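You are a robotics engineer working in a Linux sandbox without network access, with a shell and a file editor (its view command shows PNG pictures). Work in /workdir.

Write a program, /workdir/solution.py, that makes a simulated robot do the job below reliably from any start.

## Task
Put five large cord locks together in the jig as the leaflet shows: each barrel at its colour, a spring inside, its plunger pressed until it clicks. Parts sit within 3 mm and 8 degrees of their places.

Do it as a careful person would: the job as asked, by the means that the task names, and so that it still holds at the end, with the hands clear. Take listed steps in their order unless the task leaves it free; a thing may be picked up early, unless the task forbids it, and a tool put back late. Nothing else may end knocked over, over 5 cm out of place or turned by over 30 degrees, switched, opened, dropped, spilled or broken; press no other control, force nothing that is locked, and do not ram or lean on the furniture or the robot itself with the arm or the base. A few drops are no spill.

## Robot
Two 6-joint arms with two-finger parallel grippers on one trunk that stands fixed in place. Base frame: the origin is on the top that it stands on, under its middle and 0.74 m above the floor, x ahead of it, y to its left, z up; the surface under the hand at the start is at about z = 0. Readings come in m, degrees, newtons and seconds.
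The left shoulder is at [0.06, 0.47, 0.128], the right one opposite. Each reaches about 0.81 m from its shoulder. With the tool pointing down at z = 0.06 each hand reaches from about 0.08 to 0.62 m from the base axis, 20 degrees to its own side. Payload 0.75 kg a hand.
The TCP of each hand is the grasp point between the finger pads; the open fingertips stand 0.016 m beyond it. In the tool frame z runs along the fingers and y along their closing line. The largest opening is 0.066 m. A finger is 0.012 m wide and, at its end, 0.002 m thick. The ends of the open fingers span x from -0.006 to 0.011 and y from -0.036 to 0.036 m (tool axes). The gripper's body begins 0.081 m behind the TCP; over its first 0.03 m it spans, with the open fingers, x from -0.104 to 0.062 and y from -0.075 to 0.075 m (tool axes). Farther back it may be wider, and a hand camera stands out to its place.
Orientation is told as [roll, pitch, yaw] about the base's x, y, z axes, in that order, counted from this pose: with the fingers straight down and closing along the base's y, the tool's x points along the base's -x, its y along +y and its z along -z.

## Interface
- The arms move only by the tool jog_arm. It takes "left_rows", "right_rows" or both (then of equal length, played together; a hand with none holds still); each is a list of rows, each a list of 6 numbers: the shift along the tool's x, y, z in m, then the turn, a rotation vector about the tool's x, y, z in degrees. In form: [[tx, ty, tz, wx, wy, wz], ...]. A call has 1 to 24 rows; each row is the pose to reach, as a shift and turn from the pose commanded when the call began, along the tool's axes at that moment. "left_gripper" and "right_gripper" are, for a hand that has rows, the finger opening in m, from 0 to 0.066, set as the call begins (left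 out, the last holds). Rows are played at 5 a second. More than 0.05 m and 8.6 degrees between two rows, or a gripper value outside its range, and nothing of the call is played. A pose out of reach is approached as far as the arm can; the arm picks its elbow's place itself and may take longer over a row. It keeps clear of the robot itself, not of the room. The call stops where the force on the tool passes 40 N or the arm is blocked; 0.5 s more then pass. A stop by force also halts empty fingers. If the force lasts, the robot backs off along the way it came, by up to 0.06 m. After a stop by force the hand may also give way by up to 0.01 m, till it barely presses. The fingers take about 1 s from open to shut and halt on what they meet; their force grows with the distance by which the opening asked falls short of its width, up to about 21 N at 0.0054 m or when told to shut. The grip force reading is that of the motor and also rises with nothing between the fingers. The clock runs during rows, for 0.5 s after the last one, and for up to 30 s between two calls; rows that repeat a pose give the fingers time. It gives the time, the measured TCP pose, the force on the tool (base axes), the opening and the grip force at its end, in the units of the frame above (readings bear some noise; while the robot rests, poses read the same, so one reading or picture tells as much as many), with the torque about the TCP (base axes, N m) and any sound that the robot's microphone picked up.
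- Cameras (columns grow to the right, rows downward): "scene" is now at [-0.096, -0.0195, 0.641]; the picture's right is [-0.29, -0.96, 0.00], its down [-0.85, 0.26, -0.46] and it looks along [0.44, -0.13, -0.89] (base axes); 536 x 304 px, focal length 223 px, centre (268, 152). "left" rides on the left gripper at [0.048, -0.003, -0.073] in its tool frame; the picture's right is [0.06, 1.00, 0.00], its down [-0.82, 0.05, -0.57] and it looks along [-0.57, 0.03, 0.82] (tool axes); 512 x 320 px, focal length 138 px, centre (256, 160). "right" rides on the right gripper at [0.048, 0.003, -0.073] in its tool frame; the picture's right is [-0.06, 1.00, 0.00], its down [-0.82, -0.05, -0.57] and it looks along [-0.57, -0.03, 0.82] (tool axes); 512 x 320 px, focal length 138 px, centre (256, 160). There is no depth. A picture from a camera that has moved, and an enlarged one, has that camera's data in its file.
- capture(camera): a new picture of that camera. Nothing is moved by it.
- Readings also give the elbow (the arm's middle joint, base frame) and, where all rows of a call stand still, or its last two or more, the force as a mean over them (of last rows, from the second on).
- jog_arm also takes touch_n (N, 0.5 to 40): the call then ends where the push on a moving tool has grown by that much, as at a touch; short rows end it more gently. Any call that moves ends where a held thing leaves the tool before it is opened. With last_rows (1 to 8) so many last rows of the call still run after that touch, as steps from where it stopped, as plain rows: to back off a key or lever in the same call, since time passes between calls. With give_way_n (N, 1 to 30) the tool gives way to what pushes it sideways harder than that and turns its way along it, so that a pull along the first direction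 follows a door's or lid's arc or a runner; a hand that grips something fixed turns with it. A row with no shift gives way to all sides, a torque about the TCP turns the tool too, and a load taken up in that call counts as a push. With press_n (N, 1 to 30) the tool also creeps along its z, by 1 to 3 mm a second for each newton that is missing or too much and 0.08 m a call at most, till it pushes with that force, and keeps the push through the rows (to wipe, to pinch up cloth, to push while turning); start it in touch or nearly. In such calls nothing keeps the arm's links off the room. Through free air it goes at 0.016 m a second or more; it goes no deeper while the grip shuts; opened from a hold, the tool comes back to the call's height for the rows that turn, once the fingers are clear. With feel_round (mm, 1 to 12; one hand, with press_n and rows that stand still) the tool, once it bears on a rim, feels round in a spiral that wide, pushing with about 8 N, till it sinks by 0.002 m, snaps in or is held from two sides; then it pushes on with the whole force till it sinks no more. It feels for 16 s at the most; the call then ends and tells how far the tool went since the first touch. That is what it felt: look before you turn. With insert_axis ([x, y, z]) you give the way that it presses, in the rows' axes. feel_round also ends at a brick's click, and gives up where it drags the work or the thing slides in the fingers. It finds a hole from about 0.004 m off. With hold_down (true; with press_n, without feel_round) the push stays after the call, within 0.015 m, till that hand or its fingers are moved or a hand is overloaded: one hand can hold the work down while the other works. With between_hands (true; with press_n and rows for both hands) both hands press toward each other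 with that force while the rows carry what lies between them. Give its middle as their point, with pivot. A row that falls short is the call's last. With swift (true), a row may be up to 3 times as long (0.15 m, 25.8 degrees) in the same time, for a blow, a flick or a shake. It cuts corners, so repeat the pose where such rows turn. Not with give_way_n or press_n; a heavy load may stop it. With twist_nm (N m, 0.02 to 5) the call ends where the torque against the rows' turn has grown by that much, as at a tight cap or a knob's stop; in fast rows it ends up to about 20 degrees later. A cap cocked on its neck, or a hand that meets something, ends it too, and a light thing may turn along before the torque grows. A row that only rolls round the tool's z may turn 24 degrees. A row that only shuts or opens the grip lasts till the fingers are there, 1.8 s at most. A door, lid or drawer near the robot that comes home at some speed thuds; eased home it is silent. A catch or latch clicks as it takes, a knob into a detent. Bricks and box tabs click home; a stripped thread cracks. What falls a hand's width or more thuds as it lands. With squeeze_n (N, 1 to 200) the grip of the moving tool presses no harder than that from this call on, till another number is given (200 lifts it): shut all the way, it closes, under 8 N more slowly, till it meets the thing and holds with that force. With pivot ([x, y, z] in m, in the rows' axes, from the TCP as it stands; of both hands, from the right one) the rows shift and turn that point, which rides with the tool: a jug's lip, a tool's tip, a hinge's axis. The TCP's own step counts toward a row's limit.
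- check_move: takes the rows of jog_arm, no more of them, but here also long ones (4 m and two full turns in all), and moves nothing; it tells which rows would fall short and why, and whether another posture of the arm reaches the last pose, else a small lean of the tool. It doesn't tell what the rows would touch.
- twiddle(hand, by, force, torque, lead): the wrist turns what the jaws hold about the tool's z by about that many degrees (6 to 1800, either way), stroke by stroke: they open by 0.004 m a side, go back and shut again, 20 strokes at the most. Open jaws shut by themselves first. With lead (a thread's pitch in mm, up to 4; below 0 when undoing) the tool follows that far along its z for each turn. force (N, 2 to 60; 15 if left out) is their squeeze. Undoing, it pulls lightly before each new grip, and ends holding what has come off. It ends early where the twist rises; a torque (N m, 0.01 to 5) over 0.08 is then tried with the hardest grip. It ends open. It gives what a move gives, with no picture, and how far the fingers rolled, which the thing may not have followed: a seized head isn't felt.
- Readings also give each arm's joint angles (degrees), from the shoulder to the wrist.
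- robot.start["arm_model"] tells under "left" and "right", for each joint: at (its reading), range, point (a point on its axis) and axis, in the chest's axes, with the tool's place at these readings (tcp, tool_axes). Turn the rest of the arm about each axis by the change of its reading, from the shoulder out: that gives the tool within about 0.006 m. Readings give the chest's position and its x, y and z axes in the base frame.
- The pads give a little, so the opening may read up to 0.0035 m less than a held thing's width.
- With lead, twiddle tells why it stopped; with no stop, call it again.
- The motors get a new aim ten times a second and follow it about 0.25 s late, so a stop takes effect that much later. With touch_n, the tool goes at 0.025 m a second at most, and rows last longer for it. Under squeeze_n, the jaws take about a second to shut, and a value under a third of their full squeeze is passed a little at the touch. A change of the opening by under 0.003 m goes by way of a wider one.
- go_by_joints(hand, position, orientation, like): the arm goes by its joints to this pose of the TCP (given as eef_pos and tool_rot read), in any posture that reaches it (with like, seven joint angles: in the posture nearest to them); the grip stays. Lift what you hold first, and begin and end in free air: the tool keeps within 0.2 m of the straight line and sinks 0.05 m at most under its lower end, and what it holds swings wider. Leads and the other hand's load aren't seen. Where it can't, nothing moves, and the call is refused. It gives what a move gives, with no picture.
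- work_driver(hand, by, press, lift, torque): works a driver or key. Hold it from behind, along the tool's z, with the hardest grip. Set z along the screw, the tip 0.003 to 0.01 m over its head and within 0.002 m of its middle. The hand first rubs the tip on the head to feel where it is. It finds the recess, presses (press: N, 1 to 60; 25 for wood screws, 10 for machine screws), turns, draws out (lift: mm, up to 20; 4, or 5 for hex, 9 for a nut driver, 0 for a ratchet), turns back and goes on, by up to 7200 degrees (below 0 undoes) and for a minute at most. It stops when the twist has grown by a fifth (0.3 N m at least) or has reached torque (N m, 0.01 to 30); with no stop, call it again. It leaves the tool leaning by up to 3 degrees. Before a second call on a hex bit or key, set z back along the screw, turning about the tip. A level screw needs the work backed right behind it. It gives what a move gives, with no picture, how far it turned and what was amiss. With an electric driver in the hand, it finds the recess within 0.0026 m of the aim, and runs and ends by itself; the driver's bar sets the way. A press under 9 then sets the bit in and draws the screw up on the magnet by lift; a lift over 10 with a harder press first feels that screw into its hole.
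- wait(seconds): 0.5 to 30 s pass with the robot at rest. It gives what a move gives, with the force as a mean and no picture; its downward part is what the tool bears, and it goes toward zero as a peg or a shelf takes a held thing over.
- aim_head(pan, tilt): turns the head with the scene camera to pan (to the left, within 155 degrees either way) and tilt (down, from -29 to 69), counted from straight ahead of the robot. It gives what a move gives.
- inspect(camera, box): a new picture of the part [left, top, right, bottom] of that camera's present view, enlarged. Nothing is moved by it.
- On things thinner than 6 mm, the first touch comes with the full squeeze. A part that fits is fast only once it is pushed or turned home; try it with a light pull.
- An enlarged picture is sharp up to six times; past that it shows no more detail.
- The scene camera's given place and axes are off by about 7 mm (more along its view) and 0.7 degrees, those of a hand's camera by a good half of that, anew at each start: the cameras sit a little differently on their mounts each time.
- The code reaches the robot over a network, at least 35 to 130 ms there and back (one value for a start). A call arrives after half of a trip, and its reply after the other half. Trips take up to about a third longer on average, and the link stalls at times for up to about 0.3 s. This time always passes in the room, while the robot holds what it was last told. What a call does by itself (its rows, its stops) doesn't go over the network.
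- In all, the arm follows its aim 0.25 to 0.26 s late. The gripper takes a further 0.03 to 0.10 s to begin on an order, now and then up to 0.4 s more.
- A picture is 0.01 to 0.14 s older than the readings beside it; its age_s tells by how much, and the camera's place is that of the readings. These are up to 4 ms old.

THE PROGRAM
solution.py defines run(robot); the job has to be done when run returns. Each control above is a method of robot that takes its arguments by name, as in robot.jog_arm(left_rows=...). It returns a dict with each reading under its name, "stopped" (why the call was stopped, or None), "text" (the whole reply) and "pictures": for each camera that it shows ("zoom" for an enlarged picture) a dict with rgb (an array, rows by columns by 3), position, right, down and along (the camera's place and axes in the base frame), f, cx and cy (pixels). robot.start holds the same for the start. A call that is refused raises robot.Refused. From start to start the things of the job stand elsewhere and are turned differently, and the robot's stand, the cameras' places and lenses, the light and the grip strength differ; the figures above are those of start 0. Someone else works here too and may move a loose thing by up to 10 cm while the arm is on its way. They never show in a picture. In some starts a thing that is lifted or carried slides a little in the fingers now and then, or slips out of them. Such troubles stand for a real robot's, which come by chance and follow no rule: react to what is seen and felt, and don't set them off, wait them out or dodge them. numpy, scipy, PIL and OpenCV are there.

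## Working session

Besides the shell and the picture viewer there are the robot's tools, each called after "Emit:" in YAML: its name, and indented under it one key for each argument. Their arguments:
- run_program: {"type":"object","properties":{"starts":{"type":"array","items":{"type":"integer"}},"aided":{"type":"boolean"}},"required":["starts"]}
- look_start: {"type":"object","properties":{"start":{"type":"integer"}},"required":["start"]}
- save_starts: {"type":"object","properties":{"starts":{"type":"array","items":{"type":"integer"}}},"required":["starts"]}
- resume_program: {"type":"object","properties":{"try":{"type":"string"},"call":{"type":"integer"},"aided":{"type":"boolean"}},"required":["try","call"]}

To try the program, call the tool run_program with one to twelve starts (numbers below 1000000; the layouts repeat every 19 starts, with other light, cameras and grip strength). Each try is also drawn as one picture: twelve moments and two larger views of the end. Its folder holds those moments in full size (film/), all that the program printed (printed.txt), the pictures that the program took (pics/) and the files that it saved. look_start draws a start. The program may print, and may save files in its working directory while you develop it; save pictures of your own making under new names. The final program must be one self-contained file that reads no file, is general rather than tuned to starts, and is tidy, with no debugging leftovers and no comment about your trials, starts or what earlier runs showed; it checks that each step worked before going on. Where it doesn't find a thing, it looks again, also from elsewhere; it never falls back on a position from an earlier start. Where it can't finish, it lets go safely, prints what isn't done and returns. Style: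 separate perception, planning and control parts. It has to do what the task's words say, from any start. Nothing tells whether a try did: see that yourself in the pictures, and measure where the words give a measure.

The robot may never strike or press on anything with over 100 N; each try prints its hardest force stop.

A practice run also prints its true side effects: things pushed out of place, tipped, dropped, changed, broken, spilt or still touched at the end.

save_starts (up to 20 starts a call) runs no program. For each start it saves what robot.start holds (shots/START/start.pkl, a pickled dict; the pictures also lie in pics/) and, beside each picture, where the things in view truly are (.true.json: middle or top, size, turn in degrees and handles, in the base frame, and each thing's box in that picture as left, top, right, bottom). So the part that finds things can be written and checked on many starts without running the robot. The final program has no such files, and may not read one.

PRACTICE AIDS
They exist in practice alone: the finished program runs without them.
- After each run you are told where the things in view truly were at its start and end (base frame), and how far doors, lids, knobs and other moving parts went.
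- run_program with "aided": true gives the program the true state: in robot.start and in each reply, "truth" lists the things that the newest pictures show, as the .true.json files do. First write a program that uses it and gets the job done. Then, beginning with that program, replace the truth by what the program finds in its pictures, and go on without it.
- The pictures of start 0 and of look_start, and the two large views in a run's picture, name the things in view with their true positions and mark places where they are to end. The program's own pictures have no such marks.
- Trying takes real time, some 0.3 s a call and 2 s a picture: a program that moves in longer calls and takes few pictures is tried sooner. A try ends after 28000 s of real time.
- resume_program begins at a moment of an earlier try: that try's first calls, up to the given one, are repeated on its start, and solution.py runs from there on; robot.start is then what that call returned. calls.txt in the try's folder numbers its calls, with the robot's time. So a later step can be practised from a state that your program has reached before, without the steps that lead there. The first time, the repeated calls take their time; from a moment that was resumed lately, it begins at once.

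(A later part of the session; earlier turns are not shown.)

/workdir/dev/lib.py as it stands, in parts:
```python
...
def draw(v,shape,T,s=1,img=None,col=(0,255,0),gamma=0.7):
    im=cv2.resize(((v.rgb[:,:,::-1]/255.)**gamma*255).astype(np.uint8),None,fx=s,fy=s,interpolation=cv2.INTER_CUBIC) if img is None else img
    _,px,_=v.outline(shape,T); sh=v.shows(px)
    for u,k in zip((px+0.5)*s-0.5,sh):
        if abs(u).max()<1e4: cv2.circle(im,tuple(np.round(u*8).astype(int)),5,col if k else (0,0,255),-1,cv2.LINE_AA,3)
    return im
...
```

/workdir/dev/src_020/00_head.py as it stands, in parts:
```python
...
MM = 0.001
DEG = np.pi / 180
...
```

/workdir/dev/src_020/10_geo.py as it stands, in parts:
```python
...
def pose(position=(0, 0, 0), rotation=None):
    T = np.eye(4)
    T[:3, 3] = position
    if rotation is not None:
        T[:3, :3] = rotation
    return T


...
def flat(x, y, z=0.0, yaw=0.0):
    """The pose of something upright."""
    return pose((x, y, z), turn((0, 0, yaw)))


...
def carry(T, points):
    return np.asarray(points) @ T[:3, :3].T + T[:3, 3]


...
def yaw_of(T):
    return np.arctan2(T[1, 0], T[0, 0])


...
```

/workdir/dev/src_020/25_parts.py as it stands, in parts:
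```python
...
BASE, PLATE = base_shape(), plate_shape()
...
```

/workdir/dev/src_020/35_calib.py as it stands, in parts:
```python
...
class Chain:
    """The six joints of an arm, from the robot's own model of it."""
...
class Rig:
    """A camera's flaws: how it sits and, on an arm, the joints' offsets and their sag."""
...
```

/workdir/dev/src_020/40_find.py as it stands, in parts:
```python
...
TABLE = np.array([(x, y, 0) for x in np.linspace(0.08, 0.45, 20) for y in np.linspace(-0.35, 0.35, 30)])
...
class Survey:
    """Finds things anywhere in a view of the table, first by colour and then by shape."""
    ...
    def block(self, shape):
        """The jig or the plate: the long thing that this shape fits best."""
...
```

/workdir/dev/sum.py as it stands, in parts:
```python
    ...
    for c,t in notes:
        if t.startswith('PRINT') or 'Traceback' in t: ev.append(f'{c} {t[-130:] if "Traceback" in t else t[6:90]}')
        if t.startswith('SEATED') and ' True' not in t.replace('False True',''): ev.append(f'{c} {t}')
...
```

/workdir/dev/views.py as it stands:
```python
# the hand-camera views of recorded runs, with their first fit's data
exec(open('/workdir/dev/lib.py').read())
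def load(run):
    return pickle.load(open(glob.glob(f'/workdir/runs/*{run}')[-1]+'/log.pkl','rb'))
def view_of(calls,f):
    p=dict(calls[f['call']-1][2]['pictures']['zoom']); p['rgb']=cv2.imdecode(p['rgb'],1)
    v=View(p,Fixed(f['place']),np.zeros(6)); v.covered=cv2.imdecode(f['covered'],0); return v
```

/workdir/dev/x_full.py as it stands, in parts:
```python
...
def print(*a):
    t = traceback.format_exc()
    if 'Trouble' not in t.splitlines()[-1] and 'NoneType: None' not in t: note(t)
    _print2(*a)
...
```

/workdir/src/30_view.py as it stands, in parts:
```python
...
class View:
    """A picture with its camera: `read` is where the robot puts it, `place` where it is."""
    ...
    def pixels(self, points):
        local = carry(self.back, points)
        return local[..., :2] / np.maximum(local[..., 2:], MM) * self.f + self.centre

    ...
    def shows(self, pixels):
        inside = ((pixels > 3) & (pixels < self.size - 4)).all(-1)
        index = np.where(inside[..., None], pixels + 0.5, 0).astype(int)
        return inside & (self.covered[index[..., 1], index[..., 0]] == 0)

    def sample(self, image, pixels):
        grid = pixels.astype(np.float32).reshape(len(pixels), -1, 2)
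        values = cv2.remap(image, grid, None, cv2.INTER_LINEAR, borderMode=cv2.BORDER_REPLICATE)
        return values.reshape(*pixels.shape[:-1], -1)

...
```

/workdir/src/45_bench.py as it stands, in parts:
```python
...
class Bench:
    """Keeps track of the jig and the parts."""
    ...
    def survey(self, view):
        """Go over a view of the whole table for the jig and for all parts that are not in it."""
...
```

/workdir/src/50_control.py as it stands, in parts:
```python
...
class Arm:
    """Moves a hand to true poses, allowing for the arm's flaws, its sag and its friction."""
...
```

```bash
cd /workdir && cat dev/pano.py; cat > dev/t16.py <<'E'
# first survey of a run, offline: candidates of the block search
exec(open('/workdir/dev/views.py').read())
def pano(calls,c):
    T=[dict(calls[i][2]['pictures']['zoom']) for i in range(c-12,c)]
    for t in T: t['rgb']=cv2.imdecode(t['rgb'],1)
    rgb=np.vstack([np.hstack([t['rgb'] for t in T[4*r:4*r+4]]) for r in range(3)])
    return View({**T[0],'rgb':rgb},Rig())
def panos(calls):
    s=[i+1 for i,(n,k,r) in enumerate(calls) if n=='inspect' and k['camera']=='scene']; return s[11::12]
if __name__=='__main__':
    start,calls,fits,notes=load(sys.argv[1]); v=pano(calls,panos(calls)[int(sys.argv[2])]); S=Survey(v)
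    _s=search
    def search(view,shape,starts,*a,**k):
        f=_s(view,shape,starts,*a,**k); print(shape.name,f.pose[:3,3]/MM,round(yaw_of(f.pose)/DEG),'%.2f'%f.quality); return f
    b=S.block(BASE); im=draw(v,BASE,b.pose)
    p=S.block(PLATE); im=draw(v,PLATE,p.pose,img=im,col=(255,0,255))
    c=v.pixels(np.array([0.25,0,0])).astype(int); cv2.imwrite('/workdir/dev/m.png',im[max(c[1]-330,0):c[1]+270,c[0]-550:c[0]+550])
E
python3 dev/t16.py 022_start62 0
```

```text
exec(open('/workdir/dev/lib.py').read())
def panos(run):
    s,c,f,n=pickle.load(open(f'/workdir/runs/{run}/log.pkl','rb')); out=[]
    for i,(nm,k,r) in enumerate(c):
        if nm=='inspect' and k['camera']=='scene' and k['box'][:2]==[0,38] and i+12<=len(c):
            ps=[x[2]['pictures']['zoom'] for x in c[i:i+12]]; im=[cv2.imdecode(p['rgb'],1) for p in ps]
            tr={}
            for x in c[i:i+12]:
                for t in x[2].get('truth',[]): tr[(t['name'],tuple(t['centre']))]=t
            out.append((i+1,{**ps[0],'rgb':np.vstack([np.hstack(im[j:j+4]) for j in (0,4,8)])},list(tr.values())))
    return out
base [344.85  57.54  -6.33] 91 0.68
base [345.34  57.53  -7.15] -89 0.75
base [550.8   10.56  -5.88] 89 0.42
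base [552.96  11.74  -8.1 ] -92 0.45
base [ 118.9  -527.47   -4.25] 70 0.24
base [ 126.17 -501.24    0.59] -111 0.22
base [553.02 178.34  -0.17] 94 0.51
base [551.73 176.74   1.33] -87 0.55
base [113.54 503.58  -3.84] 111 0.22
base [107.56 506.27   3.  ] -70 0.22
nest plate [151.84  63.55  -8.21] 95 0.59
nest plate [151.83  63.53  -7.35] -85 0.84
nest plate [319.44  50.34   1.45] 91 0.26
nest plate [315.19  49.38  -2.9 ] -91 0.25
nest plate [373.27  48.78  -3.85] 88 0.17
nest plate [365.78  44.57   1.31] -89 0.14
nest plate [538.07   4.22  -3.27] 91 0.29
nest plate [507.16   9.68   2.74] -92 0.28
nest plate [521.24 181.56   0.29] 91 0.26
nest plate [520.03 186.62  -3.68] -93 0.26
```

View /workdir/dev/m.png

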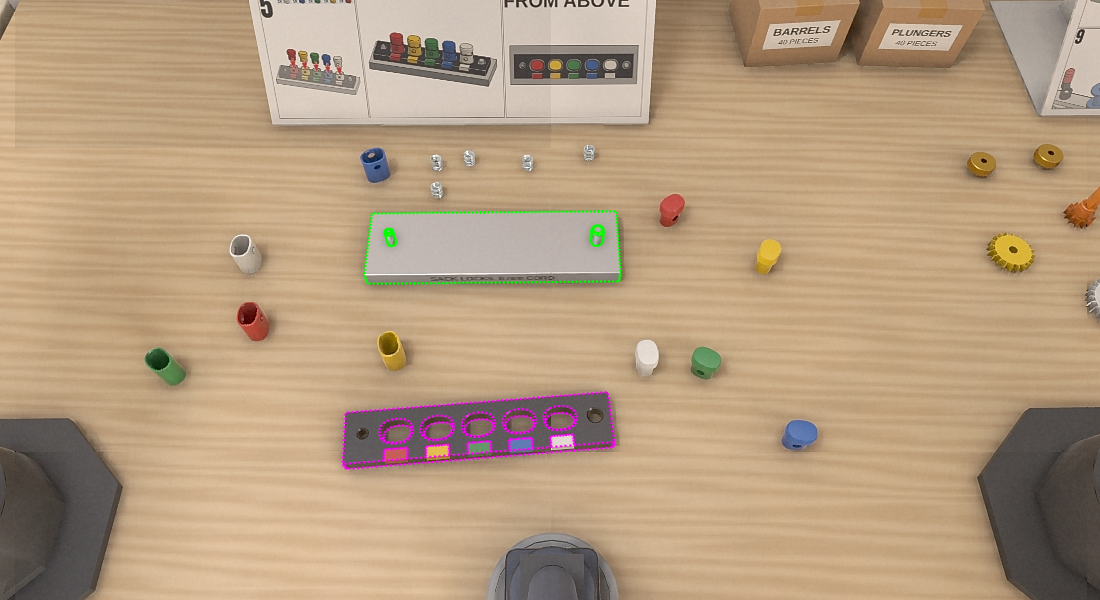

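```bash
cd /workdir && cat > /tmp/t.py <<'E'
src=open('/workdir/dev/t16.py').read().split("if __name__")[0]; exec(src)
start,calls,fits,notes=load('022_start62'); print([t for c,t in notes if 'Traceback' in t][0][-900:])
print([(n,k.get('camera')) for n,k,r in calls])
class R: pass
R.start=start
arms=[Arm(R,s) for s in('left','right')]; b=Bench(R,arms); v=pano(calls,panos(calls)[0]); v.rig=b.rig
_s=search
def search(view,shape,starts,*a,**k):
    f=_s(view,shape,starts,*a,**k)
    if shape in(BASE,PLATE): print(shape.name,f.pose[:3,3]/MM,round(yaw_of(f.pose)/DEG),'%.2f'%f.quality)
    return f
try: b.survey(v)
except Exception as e: print(repr(e))
print(b.jig.pose,b.plate.pose,b.rig.flaws)
E
python3 /tmp/t.py
```

```text
Traceback (most recent call last):
  File "solution.py", line 1890, in run
    job.assemble()
    ~~~~~~~~~~~~^^
  File "solution.py", line 1862, in assemble
    self.recover()
    ~~~~~~~~~~~~^^
  File "solution.py", line 1850, in recover
    self.survey()
    ~~~~~~~~~~~^^
  File "solution.py", line 1569, in survey
    return self.bench.survey(self.bench.scene(*angles))
           ~~~~~~~~~~~~~~~~~^^^^^^^^^^^^^^^^^^^^^^^^^^^
  File "solution.py", line 938, in survey
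    self.add_locks(survey.tab_colours(seen))
                   ~~~~~~~~~~~~~~~~~~^^^^^^
  File "solution.py", line 806, in tab_colours
    gaps = np.array([colour_gaps(tint_at(self.view, patch) - self.tint) for patch in patches])
                                 ~~~~~~~~~~~~~~~~~~~~~~~~~~^~~~~~~~~~~
TypeError: unsupported operand type(s) for -: 'NoneType' and 'float'

[('wait', None), ('jog_arm', None), ('go_by_joints', None), ('wait', None), ('jog_arm', None), ('go_by_joints', None), ('jog_arm', None), ('go_by_joints', None), ('jog_arm', None), ('go_by_joints', None), ('aim_head', None), ('wait', None), ('inspect', 'scene'), ('inspect', 'scene'), ('inspect', 'scene'), ('inspect', 'scene'), ('inspect', 'scene'), ('inspect', 'scene'), ('inspect', 'scene'), ('inspect', 'scene'), ('inspect', 'scene'), ('inspect', 'scene'), ('inspect', 'scene'), ('inspect', 'scene')]
base [344.85  57.54  -6.33] 91 0.68
base [345.34  57.53  -7.15] -89 0.75
base [550.8   10.56  -5.88] 89 0.42
base [552.96  11.74  -8.1 ] -92 0.45
base [ 118.9  -527.47   -4.25] 70 0.24
base [ 126.17 -501.24    0.59] -111 0.22
base [553.02 178.34  -0.17] 94 0.51
base [551.73 176.74   1.33] -87 0.55
base [113.54 503.58  -3.84] 111 0.22
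base [107.56 506.27   3.  ] -70 0.22
nest plate [149.83  61.63  -1.7 ] 95 0.59
nest plate [149.87  61.62  -0.93] -85 0.84
nest plate [328.64  43.07   7.03] 89 0.84
nest plate [317.   41.5   0. ] -89 0.00
nest plate [366.78  66.97   2.98] 91 0.28
nest plate [363.5  70.5   0. ] -89 0.00
nest plate [539.28   2.13   0.43] 91 0.29
nest plate [512.33   6.03   1.58] -92 0.28
nest plate [524.5 191.4   0.7] 91 0.25
nest plate [511.26 182.11  -0.49] -85 0.24
TypeError("unsupported operand type(s) for -: 'NoneType' and 'float'")
[[ 0.02  1.    0.    0.34]
 [-1.    0.02  0.    0.06]
 [ 0.    0.    1.    0.  ]
 [ 0.    0.    0.    1.  ]] [[ 0.01 -1.    0.    0.33]
 [ 1.    0.01  0.    0.04]
 [ 0.    0.    1.    0.  ]
 [ 0.    0.    0.    1.  ]] [ 0.   -0.   -0.01  0.    0.   -0.  ]
```

```bash
cd /workdir && cp -r src dev/src_022 && cat > /tmp/t.py <<'E'
src=open('/workdir/dev/t16.py').read().split("if __name__")[0]; exec(src)
for d in sorted(glob.glob('/workdir/runs/022*')+glob.glob('/workdir/runs/020*')):
    start,calls,fits,notes=load(d.split('/')[-1]); v=pano(calls,panos(calls)[0]); S=Survey(v)
    g=cv2.GaussianBlur(v.rgb.astype(np.float32).mean(2),(0,0),1); tab=np.median(v.sample(g,v.pixels(TABLE)[v.shows(v.pixels(TABLE))]))
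    out=[]
    tr={t['name']:t for n,k,r in calls[:24] for t in r.get('truth',[])}
    for nm,sh,z in(('nest plate',PLATE,14),('jig base',BASE,18)):
        t=tr[nm]; T=flat(*t['centre'][:2],0,t['yaw']*DEG); P=carry(T,np.array([(x,y,z) for x in np.linspace(-100,100,30) for y in np.linspace(-15,15,6)])*MM)
        out.append(np.percentile(v.sample(g,v.pixels(P))/tab,[25,50,75]))
    print(d[-7:],round(tab),*out)
print(np.degrees(Chain(start,'left').limits).T)
E
python3 /tmp/t.py
```

```text
start12 152 [0.41 0.49 0.59] [0.99 1.04 1.06]
start17 131 [0.39 0.43 0.5 ] [1.04 1.05 1.07]
start18 122 [0.38 0.4  0.42] [1.03 1.05 1.07]
_start6 164 [0.45 0.49 0.61] [1.   1.01 1.02]
_start7 148 [0.45 0.48 0.5 ] [1.08 1.1  1.11]
_start8 145 [0.42 0.46 0.52] [1.07 1.08 1.09]
start57 125 [0.41 0.44 0.55] [1.12 1.14 1.16]
start58 152 [0.42 0.45 0.56] [1.06 1.08 1.09]
start59 143 [0.42 0.46 0.49] [1.06 1.07 1.08]
start60 150 [0.43 0.44 0.54] [1.08 1.09 1.1 ]
start61 129 [0.42 0.47 0.56] [1.13 1.15 1.17]
start62 139 [0.41 0.43 0.45] [1.11 1.13 1.15]
start63 122 [0.39 0.43 0.45] [0.99 1.01 1.03]
start64 143 [0.46 0.5  0.69] [1.05 1.07 1.09]
start65 110 [0.41 0.45 0.48] [1.11 1.12 1.14]
start66 115 [0.4  0.43 0.47] [1.14 1.16 1.18]
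start67 129 [0.4  0.46 0.61] [1.07 1.08 1.09]
start68 161 [0.41 0.44 0.61] [1.03 1.04 1.05]
[[-175. -104.    2. -175. -105. -175.]
 [ 175.   70.  178.  175.  126.  175.]]
```

```bash
cd /workdir; wc -l src/*.py; cat src/00_head.py src/10_geo.py src/20_edges.py src/25_parts.py
```

```text
   25 src/00_head.py
   85 src/10_geo.py
  115 src/20_edges.py
  102 src/25_parts.py
  208 src/30_view.py
  164 src/35_calib.py
  155 src/40_find.py
  247 src/45_bench.py
  213 src/50_control.py
  205 src/60_plan.py
  375 src/70_job.py
 1894 total
"""Put five cord locks together in the jig, in the leaflet's order.

The file has four parts: geometry (poses and the shapes of the parts), perception
(finding and measuring things in pictures), control (the soft arms) and planning
(grasps, the steps of the job and their checks). Lengths are in metres.
"""
import contextlib
import copy
import itertools
from typing import NamedTuple

import cv2
import numpy as np
from scipy.spatial import KDTree
from scipy.spatial.transform import Rotation

MM = 0.001
DEG = np.pi / 180
COLOURS = ("red", "yellow", "green", "blue", "white")


class Trouble(Exception):
    """A step did not work."""


# ----------------------------------------------------------------------------------
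# Geometry: poses
# ----------------------------------------------------------------------------------

def pose(position=(0, 0, 0), rotation=None):
    T = np.eye(4)
    T[:3, 3] = position
    if rotation is not None:
        T[:3, :3] = rotation
    return T


def turn(vector):
    return cv2.Rodrigues(np.asarray(vector, float))[0]


def turn_vector(R):
    sine = np.array([R[2, 1] - R[1, 2], R[0, 2] - R[2, 0], R[1, 0] - R[0, 1]]) / 2
    cosine, size = (np.trace(R) - 1) / 2, np.sqrt(sine @ sine)
    if cosine < -0.9:
        return Rotation.from_matrix(R).as_rotvec()
    return sine * np.arctan2(size, cosine) / max(size, 1e-12)


def flat(x, y, z=0.0, yaw=0.0):
    """The pose of something upright."""
    return pose((x, y, z), turn((0, 0, yaw)))


def inverse(T):
    return pose(-T[:3, :3].T @ T[:3, 3], T[:3, :3].T)


def carry(T, points):
    return np.asarray(points) @ T[:3, :3].T + T[:3, 3]


def nudge(step):
    """The pose made of a shift and a rotation vector."""
    return pose(step[:3], turn(step[3:]))


def difference(A, B):
    """Shift and rotation vector that lead from A to B, in A's axes."""
    D = inverse(A) @ B
    return np.concatenate([D[:3, 3], turn_vector(D[:3, :3])])


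def yaw_of(T):
    return np.arctan2(T[1, 0], T[0, 0])


def tilt_of(T):
    return np.arccos(np.clip(T[2, 2], -1, 1))


def wrap(angle, period=2 * np.pi):
    return (angle + period / 2) % period - period / 2


def norm(v):
    return np.linalg.norm(v, axis=-1)


def unit(v):
    return v / np.maximum(norm(v)[..., None], 1e-12)


def between(A, B, share):
    return A @ nudge(share * difference(A, B))


def raised(T, height):
    return pose((0, 0, height)) @ T


def levelled(T, z=0.0):
    return flat(T[0, 3], T[1, 3], z, yaw_of(T))


def spread(shift, angle):
    """Six uncertainties, from millimetres and degrees."""
    return np.concatenate([np.broadcast_to(shift, 3) * MM, np.broadcast_to(angle, 3) * DEG])


# ----------------------------------------------------------------------------------
# Geometry: shapes, as points along their edges (drawn in millimetres)
# ----------------------------------------------------------------------------------

def oval(a, b, z, power=2.0, x=0.0, y=0.0, corners=32):
    t = (np.arange(corners) + 0.5) * 2 * np.pi / corners
    c, s = np.cos(t), np.sin(t)
    r = (abs(c) ** power + abs(s) ** power) ** (-1 / power)
    return np.c_[x + a * r * c, y + b * r * s, np.full(corners, z)]


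def oblong(a, b, z, x=0.0, y=0.0):
    return np.array([(x + a, y - b, z), (x + a, y + b, z), (x - a, y + b, z), (x - a, y - b, z)])


def through(a, b, z, power=2.0, x=0.0, y=0.0, clear=True):
    """A test whether sight lines pass through a level oval, or else past it."""
    def test(points, eye):
        share = (z - points[:, 2:]) / (eye[2] - points[:, 2:])
        crossing = (points + share * (eye - points))[:, :2]
        inside = (abs((crossing - (x, y)) / (a, b)) ** power).sum(1) < 1
        return (inside == clear) | (share[:, 0] <= 0) | (share[:, 0] >= 1)
    return test


class Edges:
    """Points along straight pieces, each with the normals of the two faces that meet there."""

    def __init__(self, starts, ends, faces, sharp, spacing, test=None):
        counts = np.maximum(np.round(norm(ends - starts) / spacing), 1).astype(int)
        piece = np.repeat(np.arange(len(starts)), counts)
        share = np.concatenate([(np.arange(n) + 0.5) / n for n in counts])[:, None]
        self.points = starts[piece] + share * (ends - starts)[piece]
        self.tangents = unit(ends - starts)[piece]
        self.faces, self.sharp, self.test = faces[piece], sharp[piece], test

    def seen(self, eye):
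        facing = (self.faces * (eye - self.points)[:, None]).sum(2) > 0
        shown = (facing[:, 0] != facing[:, 1]) | (facing[:, 0] & self.sharp)
        return shown & self.test(self.points, eye) if self.test else shown


def skin(loops, spacing, test=None, soft=(), hidden=()):
    """The edges of a surface over level loops: upward for a body, downward for a hole.

    Soft loops show only as an outline, hidden ones not at all.
    """
    loops = np.array(loops, float)
    ahead = np.roll(loops, -1, 1)
    along, middle = ahead - loops, (ahead + loops) / 2
    bands = unit(np.cross(along[:-1] + along[1:], middle[1:] - middle[:-1]))
    rise = np.sign(np.diff(loops[:, 0, 2]))
    caps = [np.broadcast_to((0, 0, s), bands[:1].shape) for s in (-rise[0], rise[-1])]
    capped = np.concatenate([caps[0], bands, caps[1]])
    pieces = []
    for i in set(range(len(loops))) - set(hidden):
        sharp = np.full(len(loops[i]), i not in soft)
        pieces.append((loops[i], ahead[i], np.stack([capped[i], capped[i + 1]], 1), sharp))
    for i, band in enumerate(bands):
        faces = np.stack([np.roll(band, 1, 0), band], 1)
        if abs(loops[i + 1, 0, 2] - loops[i, 0, 2]) > spacing:
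            pieces.append((loops[i], loops[i + 1], faces, faces.prod(1).sum(1) < 0.5))
    return Edges(*map(np.concatenate, zip(*pieces)), spacing, test)


def marks(corners, spacing, normal=(0, 0, 1), test=None):
    """A line drawn on a face."""
    corners = np.array(corners, float)
    n = len(corners) - 1
    faces = np.broadcast_to(np.array(normal, float), (n, 2, 3))
    return Edges(corners[:-1], corners[1:], faces, np.ones(n, bool), spacing, test)


class Shape:
    """The edges of a thing, and the corners of the convex lumps with which it hides others."""

    def __init__(self, name, groups, lumps, power=2.0):
        self.name, self.groups = name, groups
        self.points = np.concatenate([g.points for g in groups]) * MM
        self.tangents = np.concatenate([g.tangents for g in groups])
        self.lumps = [np.concatenate(lump) * MM for lump in lumps]
        self.corners = np.concatenate(self.lumps)
        self.size = np.ptp(self.corners, axis=0)
        self.baffles = []
        for low, high in ((lump.min(0), lump.max(0)) for lump in self.lumps):
            half, middle = (high - low)[:2] / 2 - 0.2 * MM, (high + low)[:2] / 2
            self.baffles += [through(*half, z, power, *middle, clear=False)
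                             for z in np.linspace(low[2], high[2], 4)[1:]]

    def seen(self, eye):
        return np.concatenate([g.seen(eye / MM) for g in self.groups])


class Assembly:
    """Shapes that stand together, each at its offset, and hide one another."""

    def __init__(self, members, only=None):
        self.name, self.members = "jig", members
        self.points = np.concatenate([shape.points + offset for shape, offset in members])
        self.tangents = np.concatenate([shape.tangents for shape, _ in members])
        self.lumps = [lump + offset for shape, offset in members for lump in shape.lumps]
        self.corners = np.concatenate(self.lumps)
        self.owners = np.repeat(range(len(members)), [len(shape.points) for shape, _ in members])
        self.wanted = True if only is None else np.isin(self.owners, only)

    def seen(self, eye):
        seen = np.concatenate([shape.seen(eye - offset) for shape, offset in self.members])
        seen &= self.wanted
        for index, (shape, offset) in enumerate(self.members):
            for passes in shape.baffles:
                others = seen & (self.owners != index)
                seen[others] = passes(self.points[others] - offset, eye - offset)
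        return seen


# The barrels, plungers and pockets share one rounded-oblong section.
POWER = 2.5
BASE_TOP, PIN_TOP, PLATE_TOP = 18.0, 38.0, 14.0
BARREL_TOP, PLUNGER_TOP, PLUNGER_NECK, SPRING_TOP = 31.7, 30.6, 20.9, 15.0
SPRING_SEAT, PLUNGER_SEAT = 2.5, 17.7
RIM = BASE_TOP + BARREL_TOP
POCKETS, ROW = 36.0 * np.arange(-2, 3), 2.5
PINS = ((-101.1, 4.0), (103.1, 6.0))


def section(a, b, steps, x=0.0, y=0.0, power=POWER, corners=32):
    """Loops of one section, each widened by so much and at such a height."""
    return [oval(a + more, b + more, z, power, x, y, corners) for more, z in steps]


def cross_holes(a, b, z, test=None):
    t = np.linspace(0, 2 * np.pi, 13)
    x = 4 * np.cos(t)
    y = b * (1 - abs(x / a) ** POWER) ** (1 / POWER)
    return [marks(np.c_[x, side * y, z + 4 * np.sin(t)], 5, (0, side, 0), test) for side in (-1, 1)]


def base_shape():
    block = [oblong(124.9 + d, 37.0 + d, z) for d, z in ((-0.7, 0), (0, 0.7), (0, 17.3), (-0.7, 18))]
    steps = ((0, BASE_TOP), (0, PIN_TOP - 1.6), (-1.5, PIN_TOP))
    pins = [section(r, r, steps, x, power=2, corners=16) for x, r in PINS]
    groups = [skin(block, 4, soft=range(4))] + [skin(pin, 2.5) for pin in pins]
    return Shape("base", groups, [block] + pins, power=30)


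def plate_shape():
    top = PLATE_TOP
    block = [oblong(116.9, 23.4, z) for z in (0, top)]
    groups = [skin(block, 4)]
    for x in POCKETS:
        tab = [(x - 10, -23, top), (x - 10, -13.6, top), (x + 10, -13.6, top), (x + 10, -23, top)]
        pocket = section(13.25, 10.25, ((1, top), (0, top - 1), (0, 0)), x, ROW, corners=24)
        mouth = through(13.35, 10.35, top - 1, POWER, x, ROW)
        groups += [marks(tab, 2.5), skin(pocket, 20, mouth, soft=(1, 2))]
    return Shape("nest plate", groups, [block], power=30)


def barrel_shape():
    top = BARREL_TOP
    steps = ((-0.8, 0), (0, 0.8), (0, top), (-1.3, top + 0.01), (-2.05, top - 1.05), (-2.05, top - 2))
    loops = section(13, 10, steps)
    groups = [skin(loops, 2.5, soft=(0, 1), hidden=(5,))] + cross_holes(13, 10, 23)
    return Shape("barrel", groups, [loops[:3]], POWER)


def plunger_shape():
    head = section(13, 10, ((0, PLUNGER_NECK), (0, PLUNGER_TOP - 2.1), (-0.95, PLUNGER_TOP)))
    stem = section(10.55, 7.58, ((-1, 0), (0, 1), (0, PLUNGER_NECK)))
    past = through(13, 10, PLUNGER_NECK, POWER, clear=False)
    groups = [skin(head, 2.5, soft=(1,)), skin(stem, 2.5, past, soft=(0, 1), hidden=(2,))]
    return Shape("plunger", groups + cross_holes(10.55, 7.58, 11.9, past), [head, stem], POWER)


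def spring_shape():
    def tube(radius, low, high):
        return section(radius, radius, ((0, low), (0, high)), power=2, corners=24)
    coil = skin(tube(5.83, 1.5, SPRING_TOP - 1.5), 1.2, soft=(0, 1))
    bore = skin(tube(4.63, SPRING_TOP - 0.7, 0.7), 30, through(4.7, 4.7, SPRING_TOP - 0.71), soft=(0, 1))
    return Shape("spring", [coil, bore], [tube(5.88, 0, SPRING_TOP)])


# In the tool's frame: the middle between the pads, and points on the gripper's body.
PAD = np.array([3.0, 0, 12.0]) * MM
BODY = np.array([(x, side * y, z) for x, y in ((-30, 75), (30, 75), (75, 25), (-104, 30))
                 for side in (-1, 1) for z in (-75, -110)]) * MM


def trunk_gap(tool):
    """How far the hand is from the trunk's axis, seen from above."""
    points = carry(tool, np.vstack([BODY, PAD]))[:, :2].astype(np.float32)
    return -cv2.pointPolygonTest(cv2.convexHull(points), (0, 0), True)


def swung(angle):
    """A turn by so many degrees about the line between the finger pads, in the tool's frame."""
    return pose(PAD, turn((0, angle * DEG, 0))) @ pose(-PAD)


def fingers_shape(opening):
    """The two fingers in the tool's frame, as their camera sees them."""
    tip = [(7.9, 0, 16), (-1.8, 0, 16), (-12.6, 3, -14)]
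    back = [(7.9, 2.4, 16), (12.5, 11.7, -6)]
    wedge = tip + back + [(-1.8, 2.4, 16), (18, 23, -32), (-24, 6, -45), (-24, 40, -45)]
    knuckle = [(x, y, z) for x, z in ((20, -28), (24, -50), (-20, -45)) for y in (12, 120)]
    groups, lumps = [], []
    for side in (-1, 1):
        def put(points):
            return (np.array(points, float) + (0, opening / MM / 2, 0)) * (1, side, 1)
        groups += [marks(put(line), 1.5, (0, 0, -1)) for line in (tip, back)]
        lumps += [[put(wedge)], [put(knuckle)]]
    return Shape("fingers", groups, lumps)


BASE, PLATE = base_shape(), plate_shape()
BARREL, PLUNGER, SPRING = barrel_shape(), plunger_shape(), spring_shape()
```

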